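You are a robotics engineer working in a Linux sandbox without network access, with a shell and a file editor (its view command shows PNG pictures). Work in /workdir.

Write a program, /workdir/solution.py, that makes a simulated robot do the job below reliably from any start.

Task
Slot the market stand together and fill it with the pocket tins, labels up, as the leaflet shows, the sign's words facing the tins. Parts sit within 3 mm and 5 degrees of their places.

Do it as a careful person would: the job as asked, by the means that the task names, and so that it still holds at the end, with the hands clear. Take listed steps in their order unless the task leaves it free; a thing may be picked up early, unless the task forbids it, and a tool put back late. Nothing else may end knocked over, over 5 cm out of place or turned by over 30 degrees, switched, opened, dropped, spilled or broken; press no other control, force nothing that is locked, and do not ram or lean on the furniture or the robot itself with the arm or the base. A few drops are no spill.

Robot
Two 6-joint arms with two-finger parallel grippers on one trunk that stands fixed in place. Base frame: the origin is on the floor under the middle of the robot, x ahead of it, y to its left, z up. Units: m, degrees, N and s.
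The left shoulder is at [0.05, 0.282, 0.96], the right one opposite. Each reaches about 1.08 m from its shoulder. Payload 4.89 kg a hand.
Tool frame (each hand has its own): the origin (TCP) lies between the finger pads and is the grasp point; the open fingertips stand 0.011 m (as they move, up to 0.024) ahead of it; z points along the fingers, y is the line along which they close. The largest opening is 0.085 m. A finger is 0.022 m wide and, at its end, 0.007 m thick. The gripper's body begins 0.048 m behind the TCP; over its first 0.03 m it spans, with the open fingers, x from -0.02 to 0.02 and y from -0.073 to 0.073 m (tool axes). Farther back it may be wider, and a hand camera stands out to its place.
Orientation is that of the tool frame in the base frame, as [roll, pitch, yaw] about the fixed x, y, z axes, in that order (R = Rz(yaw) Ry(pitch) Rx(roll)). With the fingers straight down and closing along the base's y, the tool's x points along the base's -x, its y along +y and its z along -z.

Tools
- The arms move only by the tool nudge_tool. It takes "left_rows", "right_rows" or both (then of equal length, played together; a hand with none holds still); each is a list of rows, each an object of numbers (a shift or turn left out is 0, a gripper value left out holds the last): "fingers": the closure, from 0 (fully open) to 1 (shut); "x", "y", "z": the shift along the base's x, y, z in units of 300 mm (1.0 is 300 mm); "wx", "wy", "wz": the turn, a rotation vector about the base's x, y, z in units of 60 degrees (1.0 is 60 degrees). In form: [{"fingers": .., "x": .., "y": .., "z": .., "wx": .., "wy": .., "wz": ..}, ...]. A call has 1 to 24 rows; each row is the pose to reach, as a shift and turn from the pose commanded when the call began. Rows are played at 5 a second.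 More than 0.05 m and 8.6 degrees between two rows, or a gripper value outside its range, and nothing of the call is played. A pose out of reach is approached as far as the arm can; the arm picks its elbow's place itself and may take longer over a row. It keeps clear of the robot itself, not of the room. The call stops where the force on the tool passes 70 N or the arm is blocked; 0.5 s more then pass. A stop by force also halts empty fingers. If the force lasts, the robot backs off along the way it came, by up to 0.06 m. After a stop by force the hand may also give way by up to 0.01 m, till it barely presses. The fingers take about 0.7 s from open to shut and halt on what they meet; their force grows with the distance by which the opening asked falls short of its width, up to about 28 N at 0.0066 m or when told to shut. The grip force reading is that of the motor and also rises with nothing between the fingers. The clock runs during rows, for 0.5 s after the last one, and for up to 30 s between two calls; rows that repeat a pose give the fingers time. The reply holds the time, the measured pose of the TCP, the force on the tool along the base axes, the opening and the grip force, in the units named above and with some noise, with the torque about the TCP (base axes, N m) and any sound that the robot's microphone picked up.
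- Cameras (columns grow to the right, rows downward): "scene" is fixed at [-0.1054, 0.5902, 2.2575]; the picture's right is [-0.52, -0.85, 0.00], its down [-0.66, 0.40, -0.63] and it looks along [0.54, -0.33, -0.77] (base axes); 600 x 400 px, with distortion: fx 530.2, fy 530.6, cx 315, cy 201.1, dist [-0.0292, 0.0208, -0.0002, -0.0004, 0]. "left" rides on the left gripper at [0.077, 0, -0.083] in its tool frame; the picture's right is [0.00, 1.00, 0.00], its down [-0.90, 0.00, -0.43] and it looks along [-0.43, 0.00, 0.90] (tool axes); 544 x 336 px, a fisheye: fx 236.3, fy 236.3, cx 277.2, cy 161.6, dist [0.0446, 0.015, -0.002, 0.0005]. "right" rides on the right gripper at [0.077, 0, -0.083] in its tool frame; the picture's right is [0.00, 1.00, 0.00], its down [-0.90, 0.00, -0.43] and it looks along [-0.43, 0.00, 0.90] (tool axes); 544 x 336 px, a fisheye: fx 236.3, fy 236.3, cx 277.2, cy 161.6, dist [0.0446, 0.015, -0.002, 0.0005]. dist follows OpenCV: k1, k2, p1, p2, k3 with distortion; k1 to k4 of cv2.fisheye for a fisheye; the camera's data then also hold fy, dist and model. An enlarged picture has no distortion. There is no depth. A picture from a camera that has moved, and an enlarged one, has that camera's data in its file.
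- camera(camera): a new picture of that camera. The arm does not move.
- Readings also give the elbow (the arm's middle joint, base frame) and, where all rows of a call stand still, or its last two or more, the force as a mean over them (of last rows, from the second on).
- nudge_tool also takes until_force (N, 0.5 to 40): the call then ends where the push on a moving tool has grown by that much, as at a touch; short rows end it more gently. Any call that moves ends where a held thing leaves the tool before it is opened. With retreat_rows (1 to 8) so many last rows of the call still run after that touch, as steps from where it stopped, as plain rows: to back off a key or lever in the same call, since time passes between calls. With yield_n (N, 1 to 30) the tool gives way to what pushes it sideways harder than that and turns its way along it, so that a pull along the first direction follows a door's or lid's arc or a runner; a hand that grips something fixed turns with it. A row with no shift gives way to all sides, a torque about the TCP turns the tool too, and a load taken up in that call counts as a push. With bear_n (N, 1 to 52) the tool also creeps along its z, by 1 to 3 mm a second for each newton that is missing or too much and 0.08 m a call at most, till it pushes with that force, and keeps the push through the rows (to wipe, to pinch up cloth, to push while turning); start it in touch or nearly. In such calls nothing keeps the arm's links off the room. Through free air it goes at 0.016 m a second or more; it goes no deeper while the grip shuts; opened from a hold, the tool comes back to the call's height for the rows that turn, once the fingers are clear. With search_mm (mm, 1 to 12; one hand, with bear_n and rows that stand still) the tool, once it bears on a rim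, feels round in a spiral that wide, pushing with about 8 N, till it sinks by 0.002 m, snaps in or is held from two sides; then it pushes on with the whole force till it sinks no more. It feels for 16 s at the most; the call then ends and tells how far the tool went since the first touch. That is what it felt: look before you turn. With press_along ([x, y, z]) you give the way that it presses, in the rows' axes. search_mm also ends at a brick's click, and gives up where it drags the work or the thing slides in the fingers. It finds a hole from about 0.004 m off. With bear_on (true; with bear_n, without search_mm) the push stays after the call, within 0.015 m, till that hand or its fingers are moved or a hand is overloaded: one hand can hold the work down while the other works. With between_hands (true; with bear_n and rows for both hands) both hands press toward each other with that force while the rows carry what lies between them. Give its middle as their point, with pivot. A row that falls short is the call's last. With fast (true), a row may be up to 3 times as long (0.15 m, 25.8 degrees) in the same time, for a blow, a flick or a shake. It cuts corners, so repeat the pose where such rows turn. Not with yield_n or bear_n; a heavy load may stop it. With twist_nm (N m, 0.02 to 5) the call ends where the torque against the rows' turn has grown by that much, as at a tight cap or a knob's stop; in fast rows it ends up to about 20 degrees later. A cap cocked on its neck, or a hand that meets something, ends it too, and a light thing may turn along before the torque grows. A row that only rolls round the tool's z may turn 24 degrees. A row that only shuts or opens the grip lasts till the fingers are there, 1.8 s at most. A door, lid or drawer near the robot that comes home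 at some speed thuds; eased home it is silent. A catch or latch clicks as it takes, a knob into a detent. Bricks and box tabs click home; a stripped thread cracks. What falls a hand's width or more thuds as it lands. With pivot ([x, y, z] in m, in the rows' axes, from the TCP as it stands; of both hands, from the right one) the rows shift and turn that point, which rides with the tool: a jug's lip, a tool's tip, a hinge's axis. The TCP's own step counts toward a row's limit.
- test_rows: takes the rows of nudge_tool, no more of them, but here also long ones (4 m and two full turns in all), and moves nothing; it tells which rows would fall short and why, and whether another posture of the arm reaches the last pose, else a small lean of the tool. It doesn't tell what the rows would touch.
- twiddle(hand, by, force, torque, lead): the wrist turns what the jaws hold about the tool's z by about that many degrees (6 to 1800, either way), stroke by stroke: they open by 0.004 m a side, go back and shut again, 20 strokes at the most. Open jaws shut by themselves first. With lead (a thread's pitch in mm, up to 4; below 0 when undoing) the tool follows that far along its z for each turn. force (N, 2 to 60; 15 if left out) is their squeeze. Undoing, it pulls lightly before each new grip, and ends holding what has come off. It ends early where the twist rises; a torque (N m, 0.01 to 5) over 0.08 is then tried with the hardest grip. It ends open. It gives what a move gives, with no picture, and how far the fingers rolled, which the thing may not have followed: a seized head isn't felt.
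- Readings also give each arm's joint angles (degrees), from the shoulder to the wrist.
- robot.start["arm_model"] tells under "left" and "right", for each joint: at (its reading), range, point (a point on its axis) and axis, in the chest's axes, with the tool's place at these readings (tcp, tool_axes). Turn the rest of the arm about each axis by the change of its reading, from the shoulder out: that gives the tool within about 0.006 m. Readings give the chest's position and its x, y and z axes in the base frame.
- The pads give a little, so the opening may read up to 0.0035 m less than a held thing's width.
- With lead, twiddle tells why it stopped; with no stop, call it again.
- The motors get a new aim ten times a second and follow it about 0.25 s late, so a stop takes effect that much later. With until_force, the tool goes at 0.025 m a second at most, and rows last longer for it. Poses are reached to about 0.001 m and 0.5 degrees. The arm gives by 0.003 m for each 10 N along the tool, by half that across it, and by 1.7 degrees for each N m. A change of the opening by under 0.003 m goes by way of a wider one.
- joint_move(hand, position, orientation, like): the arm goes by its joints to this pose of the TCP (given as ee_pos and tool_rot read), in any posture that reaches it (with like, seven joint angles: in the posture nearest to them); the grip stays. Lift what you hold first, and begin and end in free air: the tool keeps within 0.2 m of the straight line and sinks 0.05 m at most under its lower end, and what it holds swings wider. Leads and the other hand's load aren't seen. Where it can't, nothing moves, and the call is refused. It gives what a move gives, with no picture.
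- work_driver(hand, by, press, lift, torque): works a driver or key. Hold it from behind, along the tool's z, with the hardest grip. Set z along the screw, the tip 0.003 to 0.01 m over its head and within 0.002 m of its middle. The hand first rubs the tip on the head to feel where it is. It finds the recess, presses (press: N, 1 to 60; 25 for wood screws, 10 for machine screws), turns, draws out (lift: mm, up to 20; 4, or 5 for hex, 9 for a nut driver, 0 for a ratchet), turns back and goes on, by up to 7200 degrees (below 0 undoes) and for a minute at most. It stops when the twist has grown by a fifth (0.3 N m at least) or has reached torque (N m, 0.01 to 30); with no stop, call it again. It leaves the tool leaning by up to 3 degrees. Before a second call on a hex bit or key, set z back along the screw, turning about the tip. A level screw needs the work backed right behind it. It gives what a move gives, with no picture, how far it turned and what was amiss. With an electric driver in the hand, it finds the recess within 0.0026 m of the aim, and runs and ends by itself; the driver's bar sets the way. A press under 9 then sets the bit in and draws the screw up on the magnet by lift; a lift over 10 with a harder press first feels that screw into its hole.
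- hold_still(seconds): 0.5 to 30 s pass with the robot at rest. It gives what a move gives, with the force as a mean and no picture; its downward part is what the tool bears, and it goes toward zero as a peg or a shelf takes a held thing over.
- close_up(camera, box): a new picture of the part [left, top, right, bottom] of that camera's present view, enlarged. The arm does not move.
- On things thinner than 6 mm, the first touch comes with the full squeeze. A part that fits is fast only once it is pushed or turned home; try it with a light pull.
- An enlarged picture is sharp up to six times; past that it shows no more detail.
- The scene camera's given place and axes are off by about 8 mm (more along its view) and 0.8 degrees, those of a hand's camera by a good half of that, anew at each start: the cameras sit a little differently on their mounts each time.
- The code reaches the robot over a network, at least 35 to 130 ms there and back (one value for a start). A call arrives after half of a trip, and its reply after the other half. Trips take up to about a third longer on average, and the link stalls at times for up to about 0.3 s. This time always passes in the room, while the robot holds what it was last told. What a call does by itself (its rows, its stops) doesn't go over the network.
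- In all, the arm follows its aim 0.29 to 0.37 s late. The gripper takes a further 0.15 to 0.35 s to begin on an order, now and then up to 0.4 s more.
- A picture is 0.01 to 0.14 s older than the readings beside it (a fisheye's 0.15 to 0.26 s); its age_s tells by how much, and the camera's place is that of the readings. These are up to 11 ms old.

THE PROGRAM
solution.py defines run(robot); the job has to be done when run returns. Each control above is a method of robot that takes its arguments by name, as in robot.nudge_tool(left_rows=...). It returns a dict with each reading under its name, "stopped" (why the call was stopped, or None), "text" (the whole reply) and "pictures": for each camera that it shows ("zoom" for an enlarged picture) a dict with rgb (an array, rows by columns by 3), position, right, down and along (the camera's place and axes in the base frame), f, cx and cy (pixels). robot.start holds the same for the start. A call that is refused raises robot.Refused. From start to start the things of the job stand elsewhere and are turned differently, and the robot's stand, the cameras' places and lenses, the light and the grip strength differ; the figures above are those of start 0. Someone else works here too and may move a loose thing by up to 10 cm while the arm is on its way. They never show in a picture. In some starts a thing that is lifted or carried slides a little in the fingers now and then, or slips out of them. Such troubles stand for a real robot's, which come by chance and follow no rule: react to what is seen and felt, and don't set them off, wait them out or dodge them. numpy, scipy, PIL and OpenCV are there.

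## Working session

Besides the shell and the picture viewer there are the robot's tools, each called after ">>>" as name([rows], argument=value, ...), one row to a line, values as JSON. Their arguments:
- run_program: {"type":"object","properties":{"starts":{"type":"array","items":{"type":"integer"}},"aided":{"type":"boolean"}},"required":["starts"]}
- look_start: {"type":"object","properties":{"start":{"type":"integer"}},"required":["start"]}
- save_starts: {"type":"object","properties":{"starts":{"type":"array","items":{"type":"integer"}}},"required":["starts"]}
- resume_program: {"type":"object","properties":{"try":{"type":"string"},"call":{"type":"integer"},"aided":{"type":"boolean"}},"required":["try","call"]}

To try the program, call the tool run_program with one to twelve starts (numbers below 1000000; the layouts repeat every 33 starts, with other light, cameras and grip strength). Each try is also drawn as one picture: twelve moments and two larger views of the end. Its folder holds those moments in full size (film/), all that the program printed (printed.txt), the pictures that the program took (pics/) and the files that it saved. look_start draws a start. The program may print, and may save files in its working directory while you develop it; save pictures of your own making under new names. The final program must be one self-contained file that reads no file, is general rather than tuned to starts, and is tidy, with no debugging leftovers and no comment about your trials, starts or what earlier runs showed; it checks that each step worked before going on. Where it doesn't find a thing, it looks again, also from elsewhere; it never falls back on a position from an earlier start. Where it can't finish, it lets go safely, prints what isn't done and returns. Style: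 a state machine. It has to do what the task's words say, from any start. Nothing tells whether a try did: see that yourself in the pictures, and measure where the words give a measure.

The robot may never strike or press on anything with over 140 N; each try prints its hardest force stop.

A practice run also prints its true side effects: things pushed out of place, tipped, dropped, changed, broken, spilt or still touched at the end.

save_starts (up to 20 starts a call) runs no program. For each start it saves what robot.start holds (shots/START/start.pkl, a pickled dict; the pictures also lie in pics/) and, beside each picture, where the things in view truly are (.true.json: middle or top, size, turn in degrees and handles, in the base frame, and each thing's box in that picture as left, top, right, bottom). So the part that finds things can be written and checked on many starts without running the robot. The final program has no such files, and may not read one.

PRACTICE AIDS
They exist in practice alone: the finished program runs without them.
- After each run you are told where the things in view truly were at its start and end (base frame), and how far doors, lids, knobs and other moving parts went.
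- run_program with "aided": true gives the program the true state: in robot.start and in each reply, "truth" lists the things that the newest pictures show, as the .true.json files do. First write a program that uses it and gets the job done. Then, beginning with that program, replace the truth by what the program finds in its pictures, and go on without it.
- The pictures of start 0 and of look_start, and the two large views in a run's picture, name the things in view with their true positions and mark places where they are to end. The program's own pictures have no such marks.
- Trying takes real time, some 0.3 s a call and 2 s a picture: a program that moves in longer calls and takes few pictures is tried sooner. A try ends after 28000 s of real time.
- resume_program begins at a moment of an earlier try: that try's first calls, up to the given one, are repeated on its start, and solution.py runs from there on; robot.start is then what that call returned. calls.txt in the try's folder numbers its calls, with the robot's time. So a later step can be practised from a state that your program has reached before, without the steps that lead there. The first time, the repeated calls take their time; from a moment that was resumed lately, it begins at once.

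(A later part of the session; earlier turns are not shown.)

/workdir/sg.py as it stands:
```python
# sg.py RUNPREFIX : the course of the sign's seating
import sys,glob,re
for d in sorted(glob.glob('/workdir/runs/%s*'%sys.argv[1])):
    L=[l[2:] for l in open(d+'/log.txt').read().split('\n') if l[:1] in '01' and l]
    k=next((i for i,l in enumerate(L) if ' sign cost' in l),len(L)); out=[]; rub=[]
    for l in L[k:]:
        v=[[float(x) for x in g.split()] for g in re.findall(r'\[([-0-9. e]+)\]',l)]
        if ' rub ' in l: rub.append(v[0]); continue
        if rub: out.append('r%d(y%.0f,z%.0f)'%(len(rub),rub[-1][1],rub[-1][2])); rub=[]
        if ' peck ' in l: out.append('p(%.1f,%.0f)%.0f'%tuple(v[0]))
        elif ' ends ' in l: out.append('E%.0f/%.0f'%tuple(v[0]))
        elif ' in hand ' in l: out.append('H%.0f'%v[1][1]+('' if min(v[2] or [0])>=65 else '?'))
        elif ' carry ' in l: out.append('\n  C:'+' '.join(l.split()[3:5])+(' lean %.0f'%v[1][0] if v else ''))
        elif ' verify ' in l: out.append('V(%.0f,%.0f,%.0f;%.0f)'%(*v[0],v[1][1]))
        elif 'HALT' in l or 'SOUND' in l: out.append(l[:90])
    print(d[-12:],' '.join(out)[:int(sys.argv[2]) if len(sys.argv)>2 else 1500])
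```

```bash
cd /workdir && cat src/e_plan.py; sed -n 1,270p src/f_job.py
```

```text
# ---------------------------------------------------------------- choosing a grasp

LIFT = 0.04
HOVER = 0.022  # how high over its place's mouth a thing is brought
PLAY = {SIDE: 0.018, SHELF: 0.012, SIGN: 0.02, TIN: 0.016}  # how much wider than the thing the hand opens
RELEASE_PLAY = 0.007
LEAN_COST = 2.0
LEANS = {SIDE: (0,), SHELF: (0, 2, 4, 6), SIGN: (0, 2, 4, 6, 7, 8, 9, 10, 12, 14), TIN: (0,)}


def back(tool, distance):
    return tool @ shift(z=-distance)


def standoff(shape, grip):
    """How far the hand has to draw back along its fingers to be clear of the thing."""
    x, _, z = carry(inverse(grip), shape.skin).T
    return max(0.05, 0.04 - z[np.abs(x) < 0.022].min())


def grip_options(shape):
    """Ways to hold a thing: what each costs, and the tool's pose in the thing's frame."""
    tip = fingertip(np.ptp(shape.spans[1]))
    for heading, tilt in itertools.product((0, 180), range(-65, 66, 5)):
        hand, sine, cosine = hand_pose(heading, tilt), abs(np.sin(np.radians(tilt))), np.cos(np.radians(tilt))
        if shape is TIN and heading == 0 and abs(tilt) <= 45:
            edge = np.clip(0.2 * tilt, -6, 6) * MM
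            for cost, height in ((0, 7 * MM), (3, 11 * MM)):
                height += (11 * MM - abs(edge)) * sine
                yield cost + 0.1 * abs(tilt - 10), shift(z=height) @ hand @ shift(-edge, 0, -tip)
        elif shape is SIDE and abs(tilt) <= 45:
            for z in (58, 64, 70, 82):
                yield 0.1 * abs(tilt - 15) + 0.25 * (z - 58), shift(25 * MM, 0, z * MM) @ hand
        elif shape is SHELF and heading == 0 and abs(tilt) <= 55:
            for x in (0, -15, 15, -30, 30):
                yield 0.1 * (abs(tilt) + abs(x)), shift(x * MM, 0, tip * cosine + 11 * MM * sine - 4 * MM) @ hand
        elif shape is SIGN:
            for x, z in itertools.product(range(-100, 101, 20), (30, 38, 46, 52, 58)):
                yield 0.06 * (abs(tilt) + abs(x)) + 0.2 * (z - 30), shift(x * MM, 0, z * MM) @ hand


@functools.lru_cache(maxsize=None)
def grips(shape):
    """The grips in which only the pads touch the thing, cheapest first."""
    options = [(cost, grip) for cost, grip in grip_options(shape)
               if clearance(carry(grip, bare_hand(shape.width(grip) + 0.012)), [Solid(shape.boxes)]) > 3 * MM]
    return sorted(options, key=lambda option: option[0])


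def centred(shape, grip, pad_offset):
    """A grip once the fingers have shut: they centre the thing, and its y axis is the line along which they close."""
    if shape.round:
        grip = turn("z", -heading_of(grip)) @ grip
    closing = grip[:3, 1] * np.sign(grip[1, 1])
    grip = placed(twist(np.r_[0, 0, 0, np.cross(closing, (0, 1, 0))]) @ grip, grip[:3, 3] * (1, 0, 1))
    return grip @ shift(y=-pad_offset)


def find_in_hand(shape, grip, views, solids, pads_known):
    """The fit of a held thing, which may have slid down or swivelled between the pads; the holding hand's view is first."""
    tool, sigma = views[0].tool, (3, 0.5, 3, 0.3, 4, 0.3)
    tools = [tool @ shift(y=y * MM) for y in ((0,) if pads_known else range(-3, 4))]
    fit = max((fit_pose(shape, at @ inverse(grip), views, sigma, 1.2 * MM, solids) for at in tools), key=lambda fit: fit.count)
    if fit.support > 0.78:
        return fit
    drop, fits = 0.01 + 0.3 * np.ptp(shape.skin[:, 2]), []
    for at, swivels in itertools.product(tools[1::2] or tools, np.arange(-32.5, 33, 2.5).reshape(9, 3)):
        turns = [at @ turn("y", swivel) @ inverse(grip) for swivel in swivels]
        for guess in scan(shape, turns, views[-1:], (-0.01, -drop), (0.01, 0.008), 1.5 * MM, 2, fit.pose[:3, [0, 2]].T):
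            guess = fit_pose(shape, guess, views[-1:], sigma, 2.5 * MM, solids).pose
            fits.append(fit_pose(shape, guess, views, sigma, 1.2 * MM, solids))
    other = max(fits, key=lambda fit: fit.count * fit.support, default=fit)
    return other if other.support > fit.support + 0.1 and other.count > fit.count else fit


def leaning(place, lean):
    """A place's pose, tipped toward the robot about the line at which the thing enters."""
    home = place.home()
    pivot = home[:3, 3] + (place.depth - 5 * MM if place.shape is SIGN else 5 * MM) * UP
    return shift(*pivot) @ turn("y", -lean) @ shift(*-pivot) @ home


def strain(arm, poses, opening, solids, margin=0.8 * MM):
    """What it costs the arm to pass these poses, the first being the one at work; infinite if it can't."""
    if any(arm.posture(pose, 150)[0] < SPARE_REACH + 2 * MM for pose in poses):
        return np.inf
    rooms = []
    for pose in poses:
        rooms.append(arm.room(pose, bare_hand(opening), solids))
        if rooms[-1][1] < margin:
            return np.inf
    spares, frees = np.array(rooms).T
    twisted = abs(wrap(heading_of(poses[0]) - arm.bearing(poses[0][:3, 3])))
    tight = max(0, 0.006 - frees[1:].min()) + max(0, 0.8 * MM - frees[0])
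    return 120 * max(0, 0.04 - spares.min()) + 1500 * tight + 30 * (0.03 - frees[-1]) + 0.01 * twisted


def best_pick(arm, thing, grip, solids):
    """The cost and the tool's pose of the best way to take a thing with this grip."""
    options, clear = [], standoff(thing.shape, grip)
    for spin in SPINS[thing.shape]:
        tool = thing.pose @ turn("z", spin) @ grip
        poses = [tool, back(tool, 0.008), back(tool, 0.025), back(tool, clear), shift(z=LIFT) @ tool]
        gaps = [gap_between(tool, failed) for failed in thing.failed]
        repeats = sum(distance < 0.015 and angle < 20 for distance, angle in gaps)
        options.append((8 * repeats + strain(arm, poses, thing.shape.width(grip) + PLAY[thing.shape], solids), tool))
    return min(options, key=lambda option: option[0])


def best_put(arm, place, grip, solids, margin=0.8 * MM):
    """The cost and the thing's pose of the best way to fill a place with this grip."""
    best, clear = (np.inf, place.home()), standoff(place.shape, grip)
    for lean, spin in itertools.product(LEANS[place.shape], SPINS[place.shape]):
        if LEAN_COST * lean < best[0]:
            seat = leaning(place, lean) @ turn("z", spin)
            tool = seat @ grip
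            poses = [tool, back(tool, 0.008), seat @ shift(z=place.depth + HOVER) @ grip, back(tool, clear)]
            cost = LEAN_COST * lean + strain(arm, poses, place.shape.width(grip) + RELEASE_PLAY, solids, margin)
            best = min(best, (cost, seat), key=lambda option: option[0])
    return best


def plan_grasp(arm, thing, place, solids, limit=np.inf):
    """The cost and the tool's pose of the best grasp for bringing a thing to a place, if any costs under the limit."""
    best = None
    for cost, grip in grips(thing.shape):
        if cost < limit:
            more, tool = best_pick(arm, thing, grip, solids)
            cost += more
        if cost < limit:
            cost += best_put(arm, place, grip, solids)[0]
        if cost < limit:
            limit, best = cost, tool
    return limit, best


def next_aim(misses, slack):
    """The sideways offset at which a thing most likely goes in, given those at which it did not."""
    cell = 0.2 * MM
    grid = np.stack(np.meshgrid(*[np.arange(-15, 16) * cell] * 2, indexing="ij"), -1)
    belief = (1 + np.sum((grid / (0.7 * MM + 0.6 * np.array(slack))) ** 2, 2)) ** -3.0
    for miss in misses:
        belief *= 1 - 0.8 * np.exp(-np.sum(((grid - miss) / slack) ** 4, 2))
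    spread = np.hypot(0.6 * np.array(slack), 0.3 * MM) / cell
    chance = cv2.GaussianBlur(belief, (0, 0), spread[1], sigmaY=spread[0], borderType=cv2.BORDER_CONSTANT)
    return grid[np.unravel_index(chance.argmax(), chance.shape)]


# ---------------------------------------------------------------- the job

SLACK = {SIDE: (0.7 * MM, 2 * MM), SHELF: (2 * MM, 2 * MM), TIN: (1.5 * MM, 1.5 * MM), SIGN: (1.2 * MM, 30 * MM)}
PECKS = 3  # tries to get a thing in between two looks at it
RUB_STEP, RUB_STEPS, RUB_LOAD = 1.1 * MM, 16, 3.0
GIVE = 0.28 * MM  # how far the arm gives for each newton
MOST_TRIES, MOST_HALTS = 8, 12


class State(enum.Enum):
    FIND_PLINTH = enum.auto()
    CALIBRATE = enum.auto()
    SURVEY = enum.auto()
    CHOOSE = enum.auto()
    SEARCH = enum.auto()
    INSPECT = enum.auto()
    APPROACH = enum.auto()
    GRASP = enum.auto()
    CARRY = enum.auto()
    ALIGN = enum.auto()
    SEAT = enum.auto()
    RELEASE = enum.auto()
    VERIFY = enum.auto()
    RECOVER = enum.auto()
    REVIEW = enum.auto()
    FINISH = enum.auto()
    DONE = enum.auto()


class Job:
    def __init__(self, robot):
        self.robot = robot
        self.arms = [Arm(robot, name) for name in ("left", "right")]
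        self.desk = Desk()
        self.state = State.FIND_PLINTH
        self.arm = self.place = self.thing = None  # who takes what where
        self.grip = None  # the tool's pose in the thing's frame
        self.origin = self.seat_pose = None  # the thing's pose where it was taken, and relative to its place's home
        self.sighting = self.last_seen = self.halted = None
        self.holding, self.misses, self.doubted, self.looks, self.halts = False, [], [], 0, 0

    def step(self):
        try:
            self.state = getattr(self, self.state.name.lower())()
        except Halted as halt:
            log("HALTED", halt)  #dev
            if self.state in (State.APPROACH, State.GRASP):
                self.thing.failed.append(self.thing.pose @ self.grip)
            self.halted, self.state = halt.arm, State.RECOVER
        except self.robot.Refused as refusal:
            print("Refused:", refusal)
            self.state = State.DONE if self.state is State.FINISH else State.RECOVER

    # Getting about.

    def other(self, arm):
        return self.arms[1 - self.arms.index(arm)]

    def nearest_arms(self, point):
        return sorted(self.arms, key=lambda arm: np.linalg.norm(carry(arm.desk, point) - arm.base))

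    def carries(self, arm):
        return self.holding and arm is self.arm

    def bulk(self, arm, opening=FULL_OPENING):
        return loaded_hand(self.thing.shape, self.grip) if self.carries(arm) else bare_hand(opening)

    def fixed(self, *without):
        """What is in the way of either arm."""
        without += (self.thing,) if self.holding else ()
        solids = [*ROOM, *self.desk.fixtures, *self.desk.solids(*without)]
        return solids if self.desk.surveyed else solids + [UNSEEN]

    def obstacles(self, arm):
        other = self.other(arm)
        return self.fixed() + other.solids + ([self.thing.solid] if self.carries(other) else [])

    def travel(self, arm, goal, opening=FULL_OPENING):
        """Go to a pose if there is a clear way; an empty hand may first have to draw back."""
        bulk, solids = self.bulk(arm, min(opening, arm.opening)), self.obstacles(arm) + [LOW_THINGS]
        corners = arm.route(arm.target, goal, bulk, solids)
        if self.carries(arm):
            if corners:
                arm.follow(corners, length=0.03)
            return bool(corners)
        drawn_back = back(arm.target, 0.06)
        if not corners and arm.room(drawn_back, bulk, solids)[1] > arm.room(arm.target, bulk, solids)[1]:
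            corners = arm.route(drawn_back, goal, bulk, solids)
            corners = corners and [drawn_back, *corners]
        if corners:
            arm.follow(corners, opening)
        return bool(corners)

    def park(self, arm):
        position = arm.base + (0.38, 0.6 * arm.offset, 0.14)
        goal = inverse(arm.desk) @ placed(hand_pose(0, 0), position)
        return gap_between(arm.pose, goal)[0] < 0.01 or self.travel(arm, goal)

    def view(self, arm, point, swing, tilt, distance, radius):
        """Look at the surroundings of a point, from a side given by swing; None if the arm can't get there."""
        if not self.carries(self.other(arm)):
            self.park(self.other(arm))
        poses = arm.vantages(point, arm.bearing(point) + swing, tilt, distance, self.bulk(arm), self.obstacles(arm))
        if not any(self.travel(arm, pose) for pose in itertools.islice(poses, 3)):
            return None
        axes = (arm.pose @ arm.eye)[:3, :2].T
        return arm.look(point + radius * np.vstack([axes, -axes]))

    # Finding the way round the desk.

    def sight_plinth(self, arm, swing, tilt, distance, slack, depths=(0,)):
        """A view of the plinth and its pose there, if it is within slack of where it is thought to be."""
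        pose = self.desk.plinth.pose
        view = self.view(arm, pose[:3, 3], swing, tilt, distance, 0.165 + slack / 2)
        if view is None:
            return None
        headings, at = np.arange(-5, 5.1, 2.5) if slack < 0.1 else np.arange(-45, 46, 3), pose[:2, 3]
        guesses = [guess for z in depths for guess in
                   scan(PLINTH, [shift(z=z) @ turn("z", heading_of(pose) + a) for a in headings], [view],
                        at - slack - 0.01, at + slack + 0.01, 4 * MM, 1)]
        solids = self.desk.solids(self.desk.plinth)
        fits = [fit_pose(PLINTH, guess, [view], (10, 10, 20, 1, 1, 3), 5 * MM, solids) for guess in guesses]
        fit = max(fits, key=lambda fit: fit.count, default=None)
        log(arm.name, "plinth", fit and (ps(fit.pose), round(fit.support, 2), fit.count))  #dev
        return (view, fit.pose) if fit and fit.good(0.6, 100) else None

    def follow_stand(self, arm):
        """Look for the plinth anew, in case it was moved; tells whether it was found."""
        for swing in (0, -40, 40):
            sighting = self.sight_plinth(arm, swing, 0, 0.42, 0.12)
            if sighting:
                self.desk.move_stand(shift(*sighting[1][:2, 3]) @ turn("z", heading_of(sighting[1])))
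                return True
        return False

    def find_plinth(self):
        pictures = list(self.robot.start["pictures"].values())
        for _ in range(3):
            for rough in spot_plinth(pictures):
                for arm in self.arms:
                    arm.desk = rough
                arm = self.nearest_arms(np.zeros(3))[0]
                sighting = self.sight_plinth(arm, 0, 0, 0.44, 0.072, np.arange(-0.072, 0.073, 0.012))
                if sighting:
                    for arm in self.arms:
                        arm.desk = rough @ placed(turn("z", heading_of(sighting[1])), sighting[1][:3, 3])
                    return State.CALIBRATE
            for arm in self.arms:
                self.park(arm)
            pictures = [self.robot.camera(camera=name)["pictures"][name] for name in ("scene", "left", "right")]
        return State.FINISH

    def calibrate(self):
        for arm in self.nearest_arms(np.zeros(3)):
            if arm.calibrated or np.linalg.norm(arm.desk[:2, 3] - arm.base[:2]) > 1.03:
                continue
            sightings = []
            for swing, tilt, distance in 2 * [(-55, 0, 0.32), (0, -18, 0.3), (55, 0, 0.32), (0, 22, 0.34),
                                              (-30, 15, 0.36), (30, 15, 0.36)]:
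                sighting = self.sight_plinth(arm, swing, tilt, distance, 0.024, np.arange(-0.024, 0.025, 0.012))
                if sighting and gap_between(sighting[1], self.desk.plinth.pose)[0] < 0.02:
                    sightings.append(sighting)
                elif self.follow_stand(arm):
                    sightings = []
                if len(sightings) >= 4:
                    arm.calibrate(sightings[-4:], self.desk.plinth.pose)
                if arm.calibrated:
                    break
            log(arm.name, "desk", ps(arm.desk))  #dev
            if arm.calibrated and not self.other(arm).calibrated:
                self.other(arm).desk = arm.desk
        return State.SURVEY if any(arm.calibrated for arm in self.arms) else State.FINISH

    def scout(self, spot, swing, distance=0.37):
        """Look down on a spot of the desk for the things that are missing."""
        point = np.array([*spot, MAT_Z])
        views = (self.view(arm, point, swing, -5, distance, 0.62 * distance)
                 for arm in self.nearest_arms(point) if arm.calibrated)
        view = next(filter(None, views), None)
        for shape in (SIDE, SIGN, SHELF, TIN):
            if view and shape in self.desk.missing():
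                self.desk.notice(shape, view, point, 0.26 if shape is TIN else 0.16)

    def survey(self):
        for spot in SPOTS[::-1] if self.arms[0].pose[0, 3] > self.arms[1].pose[0, 3] else SPOTS:
            self.scout(spot, 0)
        self.desk.surveyed = True
        return State.CHOOSE

    def search(self):
        """Look for what is missing: first where it was last seen, then all over the desk."""
        wanted, known = (self.place.shape, self.place.colour), len(self.desk.loose(self.place.shape, self.place.colour))
        near = [] if self.last_seen is None else [(self.last_seen[:2], swing) for swing in (0, -50, 50)]
        swing = (0, -45, 45)[self.place.tries % 3]
        for spot, swing in near + [(spot, swing) for spot in MORE_SPOTS]:
            self.scout(spot, swing, 0.33)
            if len(self.desk.loose(*wanted)) > known:
                break
        self.last_seen = None
        return State.CHOOSE

    def lose_track(self):
        self.last_seen = self.thing.middle
        self.desk.things.remove(self.thing)
        return State.SEARCH

    # Taking a thing.

    def choose(self):
        self.place = next((place for place in self.desk.places if not place.thing), None)
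        if self.place is None:
            return State.REVIEW
        self.place.tries += 1
        if self.place.tries > MOST_TRIES:
            return State.FINISH
        best, last_arm = np.inf, self.arm
        for thing in self.desk.loose(self.place.shape, self.place.colour):
            for arm in self.nearest_arms(thing.middle):
                reach = np.linalg.norm((carry(arm.desk, thing.middle) - arm.base)[:2])
                extra = 0.6 * (arm is not last_arm) + 12 * max(0, reach - 0.7)
                extra += 25 * (0.6 - abs(thing.pose[1, 3])) * (thing.shape is SHELF)
                if arm.calibrated:
                    cost, tool = plan_grasp(arm, thing, self.place, self.fixed(thing), best - extra)
                    if tool is not None:
                        best, self.arm, self.thing, self.grip = cost + extra, arm, thing, inverse(thing.pose) @ tool
        log(self.place.name, "cost %.1f" % best, best < np.inf and (self.arm.name, ps(self.thing.pose), ps(self.grip)))  #dev
        return State.INSPECT if best < np.inf else State.SEARCH

    def inspect(self):
        """Look at the thing from one side, and settle on the grasp."""
        arm, thing = self.arm, self.thing
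        facing = wrap(heading_of(thing.pose @ self.grip) - arm.bearing(thing.middle))
        swing = facing - np.copysign(45, facing)
        small = thing.shape is TIN
        view = self.view(arm, thing.middle, swing, 10, 0.19 if small else 0.28, 0.08 if small else 0.14)
        fit = view and self.desk.refind(thing, view)
        log("inspect", fit and (ps(fit.pose), round(fit.support, 2), fit.count))  #dev
        if not fit or not fit.good() or (small and label_of(fit.pose, view) != thing.colour):
            return self.lose_track()
        thing.pose, self.sighting = faced(fit.pose, view, self.desk.solids(thing)) if thing.shape is SIGN else fit.pose, view
        if self.place.holds(thing.pose):
            self.place.fill(thing)
            return State.CHOOSE
        self.desk.notice(TIN, view, thing.middle, 0.1)
        _, tool = plan_grasp(arm, thing, self.place, self.fixed(thing))
        if tool is None:
            return State.CHOOSE
        self.grip = inverse(thing.pose) @ tool
        return State.APPROACH

    def approach(self):
        arm, thing = self.arm, self.thing
        waiting = back(thing.pose @ self.grip, standoff(thing.shape, self.grip))
        if not self.travel(arm, waiting, thing.shape.width(self.grip) + PLAY[thing.shape]):
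            thing.failed.append(thing.pose @ self.grip)
            return State.CHOOSE
        view = arm.look(thing.outline(0.01))
        sigma = (3, 3, 3, 6, 6, 0) if thing.shape is TIN else (3, 3, 3, 1, 1, 2)
        solids = self.desk.solids(thing)
        fit = fit_pose(thing.shape, thing.pose, [self.sighting, view], sigma, 2 * MM, solids)
        log("approach", ps(fit.pose), np.round(fit.shares, 2) * 100, fit.count, ps(self.grip))  #dev
        if not fit.good() and not fit_pose(thing.shape, fit.pose, [view], np.array(sigma) / 3, 1.5 * MM, solids).good(0.7):
            return self.lose_track()
        thing.pose = fit.pose
        return State.GRASP

    def grasps_it(self):
        return abs(self.arm.opening - self.thing.shape.width(self.grip)) < 3.5 * MM

    def grasp(self):
```

```bash
cd /workdir && sed -n 271,560p src/f_job.py; cat hook.py; cat exp4.py
```

```text
        arm, thing = self.arm, self.thing
        tool = thing.pose @ self.grip @ shift(y=-(arm.pad_offset or 0))
        arm.settle(back(tool, 0.03))
        stopped = arm.feel(tool, 6, 0.004)
        log("grasp", stopped, ps(inverse(tool) @ arm.pose), arm.force)  #dev
        miss = gap_between(arm.pose, tool)[0]
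        if not stopped and miss > SETTLED:
            arm.settle(tool)
        if not stopped or miss < 3 * MM:
            arm.set_fingers(0)
            log("closed", arm.opening * 1e3, arm.read("grip_force"), arm.force)  #dev
            self.holding = self.grasps_it()
        if not self.holding:
            self.withdraw(PLAY[thing.shape])
            return self.lose_track()
        self.grip = centred(thing.shape, inverse(thing.pose) @ arm.pose, arm.pad_offset or 0)
        self.origin, self.looks = arm.pose @ inverse(self.grip), 0
        arm.follow([shift(z=LIFT) @ arm.target], length=0.008)
        log("lifted", arm.opening * 1e3, arm.force)  #dev
        return State.CARRY

    def withdraw(self, play):
        self.arm.set_fingers(self.thing.shape.width(self.grip) + play)
        self.holding = False
        self.arm.follow([back(self.arm.target, standoff(self.thing.shape, self.grip))], length=0.015)

    # Putting it in its place.

    def over_place(self, height):
        """The tool's pose that holds the thing this high over its place."""
        return self.place.home() @ self.seat_pose @ shift(z=height) @ self.grip

    def put_back(self):
        if isinstance(self.place, Rest):
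            return State.FINISH
        self.thing.failed.append(self.origin @ self.grip)
        self.place, self.looks = Rest(self.thing.shape, self.origin), 0
        return State.CARRY

    def carry(self):
        arm, place = self.arm, self.place
        if not self.grasps_it():
            return State.RECOVER
        self.park(self.other(arm))
        cost, seat = best_put(arm, place, self.grip, self.fixed(), -2.5 * MM)
        self.seat_pose, self.misses = inverse(place.home()) @ seat, []
        log("carry", place.name, round(cost, 1), ps(self.seat_pose))  #dev
        heights = place.depth + HOVER + np.array([0] if place.shape is TIN else [0.012, 0])
        if (cost < np.inf or isinstance(place, Rest)) and any(self.travel(arm, self.over_place(h)) for h in heights):
            return State.ALIGN
        return self.put_back()

    def second_view(self):
        """The other hand's view of the held thing and its place, as a list of one or none."""
        other, middle = self.other(self.arm), self.thing.middle - 0.025 * UP
        across = wrap(2 * (heading_of(self.thing.pose) + 90 - other.bearing(middle))) / 2
        view = self.view(other, middle, np.clip(0.6 * across, -40, 40), 25, 0.42, 0.17)
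        if view is None:
            return []
        view.blockers = self.arm.solids
        if not register(view, self.desk.stand, self.desk.solids(), 0.004 if other.calibrated else 0.02):
            return []
        register(view, [below.thing for below in self.place.below], self.desk.solids(), 0.002)
        return [view]

    def refit_grip(self, view):
        """Find how the thing lies between the pads; its own hand sees a side or the sign only edge on."""
        arm, thing = self.arm, self.thing
        solids, known = self.desk.solids(thing), arm.pad_offset is not None
        fit = None if thing.shape in (SIDE, SIGN) else find_in_hand(thing.shape, self.grip, [view], solids, known)
        if not fit or (thing.shape is SHELF and fit.support < 0.78):
            fit = find_in_hand(thing.shape, self.grip, [view, *self.second_view()], solids, known)
        distance, angle = gap_between(fit.pose, view.tool @ inverse(self.grip))
        log("in hand", ps(self.grip @ inverse(view.tool) @ fit.pose), np.round(fit.shares, 2) * 100, fit.count)  #dev
        if fit.good(0.65, 20):
            arm.pad_offset = (inverse(view.tool) @ fit.pose)[1, 3]
            if thing.shape is TIN and distance < 3 * MM and angle < 5:
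                self.grip = centred(TIN, self.grip, arm.pad_offset)
            else:
                self.grip, thing.pose = inverse(fit.pose) @ view.tool, fit.pose

    def refit_supports(self, views):
        """Find where the things under the place now are; tells whether the views bear them out."""
        found = not self.place.below
        for support in (below.thing for below in self.place.below):
            sigma = (1, 1, 0, 0.4, 0, 0.2) if support.shape is SIDE else (1, 1, 0, 0, 0, 0.3)
            fit = fit_pose(support.shape, support.pose, views, sigma, 2 * MM, self.desk.solids(support))
            log("  support", ps(inverse(support.pose) @ fit.pose), np.round(fit.shares, 2) * 100, fit.count)  #dev
            if fit.good():
                support.pose = fit.pose
            found |= fit.good() or support is not self.desk.plinth
        return found

    def align(self):
        """Look at the thing over its place, and bring it straight above."""
        arm, thing, place = self.arm, self.thing, self.place
        if not self.grasps_it():
            return State.RECOVER
        self.looks += 1
        if self.looks > 9 or (len(self.misses) > 2 * PECKS and not isinstance(place, Rest)):
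            return self.put_back()
        thing.pose, before = arm.pose @ inverse(self.grip), self.over_place(0)
        view = arm.look(np.vstack([thing.outline(0.03), carry(place.home(), thing.shape.skin)]))
        if not self.refit_supports([view]) and self.looks == 1 and self.follow_stand(arm):
            return State.CARRY
        self.refit_grip(view)
        distance, angle = gap_between(before, self.over_place(0))
        if distance > 8 * MM or angle > 6:
            return State.CARRY
        arm.settle(self.over_place(place.depth + HOVER / 2))
        return State.SEAT

    def offset(self):
        """Where the held thing is: across its place, and how high over it."""
        seat = self.place.home() @ self.seat_pose
        x, y, z = (self.arm.pose - self.over_place(0))[:3, 3]
        return np.array([x, y, z / seat[2, 2]]) - z / seat[2, 2] * seat[:3, 2] * (1, 1, 0)

    def raised(self, height):
        """The arm's present aim, moved along the way in which the thing enters."""
        return shift(*height * (self.place.home() @ self.seat_pose)[:3, 2]) @ self.arm.target

    def lower(self, force, **options):
        """Lower the thing till it meets this force; tells whether it is then in its place."""
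        self.arm.feel(self.raised(-self.offset()[2] - 3 * MM), force, 1.5 * MM, **options)
        log("peck", self.offset() * 1e3, np.degrees(rotation_between(self.over_place(0), self.arm.pose)), self.arm.force)  #dev
        return self.offset()[2] < (4 * MM if self.place.shape is TIN else 3 * MM)

    def insert(self):
        """Lower the thing, harder once it has entered; tells whether it is then in its place."""
        if self.thing.shape is SIDE:
            return self.lower(10, yield_n=2)
        if self.thing.shape is SIGN and not isinstance(self.place, Rest):
            return self.insert_sign((-1) ** len(self.misses))
        return self.lower(4) or (self.offset()[2] < self.place.depth - 4 * MM and self.lower(8))

    def insert_sign(self, direction):
        """Stand the sign in the forks a little to one side, and slide it along till its notches take the sides.

        The sides lean along with it at first. A leaning sign wedges higher up, and slides home when it is let go.
        """
        arm, sign = self.arm, self.thing
        gate = max(NOTCH, 29.5 * MM - 1.4 * MM / np.tan(np.radians(tilt_of(self.seat_pose) + 0.1)))
        taken = gate - NOTCH / 2
        arm.creep(shift(y=-2.5 * MM * direction) @ arm.target)
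        self.lower(4)
        if gate + 3 * MM < self.offset()[2] < self.place.depth - 2.5 * MM:
            self.lower(7)
        for _ in range(RUB_STEPS):
            if not taken < self.offset()[2] < gate + 3 * MM or abs(arm.force[1]) > 2 * RUB_LOAD:
                break
            goal = shift(y=RUB_STEP * direction) @ self.raised((arm.force[2] - RUB_LOAD) * GIVE)
            arm.play(steps(arm.target, goal, 0.4 * MM) + [goal] * 2)
            log("  rub", self.offset() * 1e3, arm.force)  #dev
            if arm.force[2] < RUB_LOAD / 3 or abs(arm.force[1]) > 2 * RUB_LOAD:
                self.lower(4)
        if self.offset()[2] > taken or not self.grasps_it():
            return False
        sign.pose = arm.pose @ inverse(self.grip)
        self.refit_grip(arm.look(sign.outline(0.03)))  # an end that is held up swivels the sign unfelt
        ends = carry(inverse(self.place.home()) @ sign.pose, [(-GROOVE_Y, 0, 0), (GROOVE_Y, 0, 0)])
        log("ends", ends[:, 2] * 1e3, "gate %.1f" % (gate * 1e3))  #dev
        return ends[:, 2].max() < taken + 1.5 * MM

    def seat(self):
        """Lower the thing into its place; if it stops short, try a little beside."""
        arm, place = self.arm, self.place
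        for _ in range(PECKS):
            if self.misses:
                aside = shift(*next_aim(self.misses, SLACK[place.shape]))
                arm.creep(aside @ self.over_place(place.depth + 3 * MM))
            seated = self.insert()
            if not self.grasps_it():
                return State.RECOVER
            if seated:
                return State.RELEASE
            self.misses.append(self.offset()[:2])
            on_rim = abs(self.offset()[2] - place.depth) < 3 * MM
            if on_rim and place.shape in (TIN, SHELF) and (len(self.misses) >= 2 * PECKS or isinstance(place, Rest)):
                return State.RELEASE  # it lies steady where it is, and can be taken up again
            arm.follow([self.raised(max(place.depth - self.offset()[2], 0) + 3 * MM)], length=0.008)
            if not on_rim:
                break  # it may have swivelled or slid in the fingers
        arm.follow([self.raised(HOVER / 2)], length=0.008)
        return State.ALIGN

    def release(self):
        self.thing.pose = self.arm.pose @ inverse(self.grip)
        self.withdraw(RELEASE_PLAY)
        return State.CHOOSE if isinstance(self.place, Rest) else State.VERIFY

    def verify(self):
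        arm, thing, place = self.arm, self.thing, self.place
        small, solids = thing.shape is TIN, self.desk.solids(thing)
        upright = place.home() @ turn("z", heading_of(self.seat_pose))
        guesses = [upright, placed(upright, thing.pose[:3, 3])]
        guesses += [shift(z=place.rise / 2) @ upright @ turn("y", roll) for roll in (-4, 4)] + [shift(z=place.rise) @ upright]
        views = [arm.look(thing.outline(0.02))]
        for swing in (None, 0, 50, -50) if small else (0, 50, -50):
            view = swing is not None and self.view(arm, thing.middle, swing, 15, *((0.19, 0.05) if small else (0.3, 0.14)))
            views = views[-1:] + [view] if view else views
            fits = [fit_pose(thing.shape, guess, views, (3, 3, 3, 5, 5, 0 if small else 2), 4 * MM, solids) for guess in guesses]
            fit = max(fits, key=lambda fit: fit.count)
            pose = faced(fit.pose, views[-1], solids) if thing.shape is SIGN else fit.pose
            log("verify", ps(inverse(place.home()) @ pose), np.round(fit.shares, 2) * 100, fit.count)  #dev
            if fit.good(0.5) and place.holds(pose):
                thing.pose = pose
                place.fill(thing)
                return State.CHOOSE
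        if not fit.good(0.5):
            return self.lose_track()
        thing.pose = pose
        return State.CHOOSE

    # When things go wrong, and the end.

    def recover(self):
        """After a move was stopped or a thing was lost: back off, and see what the hand still holds."""
        arm, self.halted = self.halted, None
        self.halts += 1
        lost = self.holding and not self.grasps_it()
        if lost:
            self.thing.pose, self.holding = self.arm.pose @ inverse(self.grip), False
        if self.halts > MOST_HALTS:
            return State.FINISH
        if arm:
            arm.play(steps(arm.target, shift(z=0.03) @ arm.target, 0.01))
        if lost:
            return self.lose_track()
        if not self.desk.surveyed:
            return State.CALIBRATE
        return State.CARRY if self.holding else State.CHOOSE

    def review(self):
        """Look the whole stand over once more."""
        point = carry(self.desk.plinth.pose, (0, 0, 0.07))
        views = [view for view in (self.view(self.arm, point, swing, 20, 0.33, 0.17) for swing in (-20, 20)) if view]
        views = [view for view in views if register(view, self.desk.stand, self.desk.solids(), 0.004)]
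        doubted = []
        for place in self.desk.places:
            thing = place.thing
            sigma = (2, 2, 2, 3, 3, 0 if thing.shape is TIN else 1)
            fit = fit_pose(thing.shape, thing.pose, views, sigma, 2 * MM, self.desk.solids(thing))
            log("review", place.name, ps(inverse(place.home()) @ fit.pose), np.round(fit.shares, 2) * 100, fit.count, place.holds(fit.pose), level=2 - (fit.support < 0.6 or not place.holds(fit.pose)))  #dev
            if fit.shares and (max(fit.shares) < 0.45 or not place.holds(fit.pose)):
                doubted.append(place)
        self.doubted = [place for place in doubted if place.shape in (SIDE, SHELF)]
        for place in doubted:
            if place not in self.doubted:
                place.empty()
        return State.FINISH if doubted == self.doubted else State.CHOOSE

    def finish(self):
        """Set down whatever is still held, clear the hands, and tell what isn't done."""
        if self.holding:
            lowest = carry(self.arm.target @ inverse(self.grip), self.thing.shape.skin)[:, 2].min()
            self.arm.feel(shift(z=DESK_Z - lowest) @ self.arm.target, 4, 0.005)
            self.thing.pose = self.arm.pose @ inverse(self.grip)
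            with contextlib.suppress(Halted):
                self.withdraw(RELEASE_PLAY)
        for arm in self.arms:
            with contextlib.suppress(Halted):
                self.park(arm)
        undone = [place.name for place in self.desk.places if not place.thing or place in self.doubted]
        print("Not done: " + ", ".join(undone) if undone else "The stand is assembled and filled.")
        return State.DONE


def run(robot):
    job = Job(robot)
    while job.state is not State.DONE:
        job.step()


# ======== development hooks
import pickle, time, sys, os, base64, zlib
np.set_printoptions(precision=1, suppress=True, linewidth=220)
LOG = []; VERBOSE = 0; CALLS = []; SNAPS = []
def ps(T): return '%s %s' % ((T[:3, 3] * 1e3).round(1), Rotation.from_matrix(T[:3, :3]).as_euler('xyz', degrees=True).round(1))
def log(*a, level=1):
    t = next((c[2]['time_s'] for c in CALLS[::-1] if 'time_s' in c[2]), 0)
    line = '%d %.0fs ' % (len(CALLS) - 1, t) + ' '.join(str(x) for x in a)
    LOG.append((level, line))
    if level <= VERBOSE: print(line)
def slim(r):
    r = dict(r)
    if 'pictures' in r: r['pictures'] = {k: {a: b for a, b in p.items() if a != 'rgb'} for k, p in r['pictures'].items()}
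    return r
class Recorder:
    def __init__(s, robot): s.r = robot; s.start = robot.start; s.Refused = robot.Refused; CALLS.append(('start', {}, slim(robot.start)))
    def __getattr__(s, name):
        def call(**k):
            r = getattr(s.r, name)(**k); CALLS.append((name, k, slim(r)))
            if r.get('stopped'): log('stopped:', r['stopped'], level=2)
            if 'heard' in r.get('text', ''): log('SOUND', [l for l in r['text'].split('\n') if 'heard' in l], level=1)
            return r
        return call
def snapshot(job):
    r = job.robot; job.robot = None
    for a in job.arms: a.robot = None
    class P(pickle.Pickler):
        def persistent_id(s, o):
            if isinstance(o, Shape): return ('shape', o.name)
            if isinstance(o, State): return ('state', o.name)
            if isinstance(o, type) and o.__name__ in globals() and globals()[o.__name__] is o and o.__module__ == Job.__module__: return ('class', o.__name__)
        def reducer_override(s, o):
            if isinstance(o, View): return (int, ())
            return NotImplemented
    import io; f = io.BytesIO(); P(f, 2).dump(job)
    job.robot = r
    for a in job.arms: a.robot = r
    return f.getvalue()
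def restore(data, robot):
    class U(pickle.Unpickler):
        def persistent_load(s, i):
            if i[0] == 'shape': return next(v for v in globals().values() if isinstance(v, Shape) and v.name == i[1])
            return State[i[1]] if i[0] == 'state' else globals()[i[1]]
    import io; job = U(io.BytesIO(data)).load(); job.robot = robot
    for a in job.arms: a.robot = robot; a.__dict__.setdefault('pad_offset', None)  # DEFAULTS
    for t in job.desk.things + [job.thing] * bool(job.thing): t.__dict__.setdefault('failed', [])
    return job
RESUME = None
def experiment(job): pass
def run(robot):
    robot = Recorder(robot); t0 = time.process_time()
    try:
        job = restore(zlib.decompress(base64.b64decode(RESUME)), robot) if RESUME else Job(robot)
        globals()['JOB'] = job
        while job.state is not State.DONE:
            try: SNAPS.append((len(CALLS) - 1, job.state.name, snapshot(job)))
            except Exception as e: log('no snapshot', repr(e), level=0)
            log('==', job.state.name, level=1)
            job.step()
        SNAPS.append((len(CALLS) - 1, job.state.name, snapshot(job)))
        experiment(job)
    finally:
        log('cpu %.0f s' % (time.process_time() - t0), level=0)
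        if getattr(robot.r, 'offline', 0) is not True:
            pickle.dump(dict(calls=CALLS, snaps=SNAPS, resume=RESUME), open('record.pkl', 'wb'))
            open('log.txt', 'w').write('\n'.join('%d|%s' % l for l in LOG) + '\n')

_init = Job.__init__
def _new(self, robot):
    _init(self, robot); self.desk.places = [p for p in self.desk.places if p.shape is not TIN]
Job.__init__ = _new
_release = Job.release
def _again(job):
    if job.place.shape is SIGN and not isinstance(job.place, Rest) and getattr(job, 'again', 0) < 2:
        job.again = getattr(job, 'again', 0) + 1
        log('carry sign again'); job.misses, job.looks = [], 1
        job.arm.creep(job.over_place(job.offset()[2])); job.arm.follow([job.over_place(job.place.depth + HOVER)], length=0.006)
        return State.ALIGN
    return _release(job)
Job.release = _again
```

```bash
cd /workdir && ls runs | tail -40; python3 sg.py 023 260; cat off.py; cat t_plan.py; cat sm.py; cat lg.sh; cat ed.py
```

```text
016_start38
016_start41
017_start41
018_start100
018_start101
018_start102
018_start103
018_start104
018_start105
018_start106
018_start107
018_start108
018_start109
018_start110
018_start111
019_start100
020_start100
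020_start104
020_start108
020_start111
021_start112
021_start113
021_start114
021_start115
021_start116
021_start117
021_start118
021_start119
021_start120
021_start121
021_start122
021_start123
022_start114
022_start116
022_start119
022_start123
023_start113
023_start114
023_start116
023_start123
023_start113 
  C:sign 1.2 lean 0 126 290s HALTED the rows fell short 
  C:sign 1.2 lean 0 131 302s HALTED the rows fell short 
  C:sign 1.2 lean 0 136 315s HALTED the rows fell short 
  C:sign 1.2 lean 0 141 328s HALTED the rows fell short 
  C:sign 1.2 lean 0 146 341s HA
023_start114 
  C:sign 22.7 lean 9 H0 p(-0.4,-2)22 r1(y-1,z22) p(-0.3,-0)21 r1(y0,z22) p(-0.7,0)21 r5(y6,z20) p(-0.6,6)20 r7(y13,z18) p(-0.4,12)11 H0 E11/12 
  C:sign again H-0 p(-0.5,-2)22 r1(y-2,z22) p(-0.6,-1)22 r3(y2,z21) p(-0.1,2)21 r2(y5,z20) p(-0.3,5)20 r1(y6,z20) p
023_start116 
  C:sign 1.2 lean 0 H-0 p(0.0,-2)32 p(-0.7,3)31 p(0.7,-2)32 H0 p(2.1,3)32 p(-1.3,-2)12 r8(y7,z10) p(-1.1,7)2 H-0 E2/2 
  C:sign again H0 p(0.2,-3)31 p(-0.4,2)26 p(-0.3,2)22 H6 p(2.0,-2)31 p(-0.9,2)21 p(-1.4,2)11 r1(y1,z11) p(-1.2,0)11 r7(y-7,z10) p(-1.3,-7)-1
023_start123 
  C:sign 20.6 lean 8 H0 p(0.2,-2)21 r8(y7,z20) p(0.0,7)20 r3(y11,z18) p(0.7,10)16 r1(y11,z16) p(0.4,11)14 H-1 E14/18 H-0 p(-0.0,3)19 r6(y-4,z18) p(-0.3,-3)11 H-2 E9/19 H-0 p(0.3,-2)20 r4(y1,z20) p(0.2,1)20 r1(y3,z20) p(0.2,3)20 r2(y6,z20) p(0.6,5)19 r1(y6,z19
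from dev import *
import dev,glob,re
from PIL import Image
class Run:
    def __init__(s,name):
        s.dir=sorted(glob.glob('/workdir/runs/%s*'%name))[-1]; d=pickle.load(open(s.dir+'/record.pkl','rb')); s.calls,s.snaps=d['calls'],d['snaps']
        files=sorted(glob.glob(s.dir+'/pics/*_zoom.png')); zs=[i for i,c in enumerate(s.calls) if c[0]=='close_up']
        s.files=dict(zip(zs,files[-len(zs):] if zs else []))
    def job(s,call=1e9): return restore([x for x in s.snaps if x[0]<=call][-1][2],None)
    def view(s,i):
        name=s.calls[i][1]['camera']; arm=[a for a in s.job().arms if a.name==name][0]
        pic=dict(s.calls[i][2]['pictures']['zoom']); pic['rgb']=np.array(Image.open(s.files[i]).convert('RGB'))
        w=next(c[2][name+'_grip_width'] for c in s.calls[:i][::-1] if name+'_grip_width' in c[2])
        return View(pic,inverse(arm.desk)@camera_pose(pic)@inverse(arm.mount),arm.eye,min(max(w,0),.085))
def overlay(view,items,solids=(),sc=1):
    im=cv2.resize(view.rgb,None,fx=sc,fy=sc,interpolation=cv2.INTER_CUBIC) if sc!=1 else view.rgb.copy()
    for shape,pose in items:
        index,found,_,st,scale=view.match(shape,pose,0.8*MM,solids); px=view.project(carry(pose,shape.points[index]))[0]
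        ok=(st>0)&(np.linalg.norm(px-found,axis=1)<np.maximum(1.2,.6*MM*scale))
        for p,o in zip(px,ok): cv2.circle(im,tuple((((p+.5)*sc-.5)*16).astype(int)),18,(0,80,255) if o else (255,0,0),-1,cv2.LINE_AA,4)
    return im[::-1,::-1]
def crop(view,im,point,half,sc=1):
    c=view.project(np.array([point]))[0][0]; c=((view.size-1-c)+.5)*sc
    return cv2.getRectSubPix(np.ascontiguousarray(im),(2*half,2*half),tuple(map(float,c)))
def sheet(ims,cols,name='pics/m.png',sc=1):
    ims=[cv2.resize(np.ascontiguousarray(i),None,fx=sc,fy=sc,interpolation=cv2.INTER_AREA) for i in ims]
    while len(ims)%cols: ims.append(ims[0]*0)
    cv2.imwrite(name,np.vstack([np.hstack(ims[i:i+cols]) for i in range(0,len(ims),cols)])[...,::-1])
from t_dry import *
def world(n):
    f,job=setup(n); D=job.desk; P=job.arms[0].desk; B=inverse(P)
    for t in truth(n):
        nm=t['name']; c=np.array(t['centre'])
        if 'side' in nm: T=B@shift(c[0],c[1],.749)@turn('z',t['yaw']+90); T=placed(turn('z',(heading_of(T)+90)%180-90),T[:3,3]); D.add(Thing(SIDE,T))
        elif 'shelf' in nm: D.add(Thing(SHELF,B@shift(c[0],c[1],.757)@turn('z',t['yaw'])))
        elif 'sign' in nm: T=B@shift(c[0],c[1],.749)@turn('z',t['yaw']); T=placed(turn('z',(heading_of(T)+90)%180-90),T[:3,3]); D.add(Thing(SIGN,T))
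        elif nm.endswith('tin'): D.add(Thing(TIN,B@shift(c[0],c[1],c[2]-.0095),nm.split()[0]))
    D.surveyed=True
    for a in job.arms:
        a.calibrated=np.linalg.norm(a.desk[:2,3]-a.base[:2])<1.03; job.park(a)
    return f,job
if __name__=='__main__':
  brief=sys.argv[1]=='-b'
  for n in map(int,sys.argv[1+brief:]):
    f,job=world(n); D=job.desk; print('start',n,len(D.things),end=' ' if brief else '\n')
    for place in D.places:
        t=time.time()
        if job.choose() is not State.INSPECT:
            print('  ',place.name,'NONE',len(D.loose(place.shape,place.colour)),end=' ' if brief else '\n'); place.thing=Thing(place.shape,place.home()); continue
        arm,thing,grip=job.arm,job.thing,job.grip; tool=thing.pose@grip; job.park(job.other(arm))
        c0=best_pick(arm,thing,grip,job.fixed(thing))[0]
        c,seat=best_put(arm,place,grip,job.fixed(thing)); put=seat@grip
        r=arm.route(shift(z=LIFT)@tool,seat@shift(z=place.depth+HOVER)@grip,loaded_hand(thing.shape,grip),job.fixed(thing)+job.other(arm).solids+[LOW_THINGS])
        line='  %-17s %-5s %.1f+%.1f from %s off %s head %.0f->%.0f tilt %.0f lean %.0f spare %.3f %.3f route %s %.1fs'%(place.name,arm.name,c0,c,(thing.pose[:2,3]*1e3).round(),(grip[:3,3]*1e3).round(),wrap(heading_of(tool)),heading_of(put),np.degrees(np.arcsin(-tool[2,0])),tilt_of(seat),arm.posture(tool)[0],arm.posture(put)[0],r and len(r),time.time()-t)
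        if not brief: print(line)
        elif not r or c0>7 or (c>7 and place.shape is not SIGN): print('\n'+line,end='')
        thing.pose=placed(turn('z',heading_of(seat)),place.home()[:3,3]); place.fill(thing)
    print()
# sm.py RUNPREFIX : one-line summaries and anything unusual in the logs
import sys,glob,re
for d in sorted(glob.glob('/workdir/runs/%s*'%sys.argv[1])):
    try: L=[l[2:] for l in open(d+'/log.txt').read().split('\n') if l[:1] in '01' and l]
    except Exception as e: print(d,'no log'); continue
    st=[l.split('== ')[1] for l in L if ' == ' in l]
    pecks=[]; 
    for l in L:
        if ' carry ' in l: pecks.append(0)
        if ' peck ' in l: pecks[-1]+=1
    print(d.split('/')[-1],'pecks',''.join(str(p) if p<10 else '(%d)'%p for p in pecks),{k:st.count(k) for k in('SEARCH','RECOVER','CHOOSE','ALIGN','REVIEW') if st.count(k)!={'CHOOSE':16,'ALIGN':15,'REVIEW':1}.get(k,0)},L[-1])
    for l in L:
        odd=any(k in l for k in('HALTED','SOUND','review','cost inf'))
        m=re.search(r'in hand \[([^\]]*)\] \[([^\]]*)\]',l)
        if m and (max(abs(float(x)) for x in m[1].split())>2.5 or max(abs(float(x)) for x in m[2].split())>2.5): odd=True
        m=re.search(r'(inspect|approach) .*\] \[[^\]]*\]\W+(?:np.float64\()?([0-9.]+)',l)
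        if m and m[1]=='inspect' and float(m[2])<.6: odd=True
        if 'inspect None' in l or 'inspect False' in l or (' grasp ' in l and 'None' not in l): odd=True
        if odd: print('    ',re.sub(r' +',' ',l.replace('np.float64','').replace('np.int64',''))[:170])
#!/bin/bash
# lg.sh run [grep pattern] : the level 0/1 log of a run
d=$(ls -d /workdir/runs/$1* | tail -1); grep -h '^[01]|' $d/log.txt | cut -c3- | grep -v ' == ' | grep -E "${2:-.}" | sed -e 's/  */ /g' -e 's/\[ /[/g' -e "s/np.float64//g" -e "s/np.int64//g"
def sub(path, old, new, count=1):
    path='/workdir/src/'+{'a':'a_geometry','b':'b_vision','c':'c_arm','d':'d_world','e':'e_plan','f':'f_job'}[path]+'.py'
    s=open(path).read(); assert old in s, (path, old[:60]); open(path,'w').write(s.replace(old,new,count))
def between(path, a, b, new):
    path='/workdir/src/'+{'a':'a_geometry','b':'b_vision','c':'c_arm','d':'d_world','e':'e_plan','f':'f_job'}[path]+'.py'
    s=open(path).read(); i=s.index(a); j=s.index(b,i); open(path,'w').write(s[:i]+new+s[j:])
```

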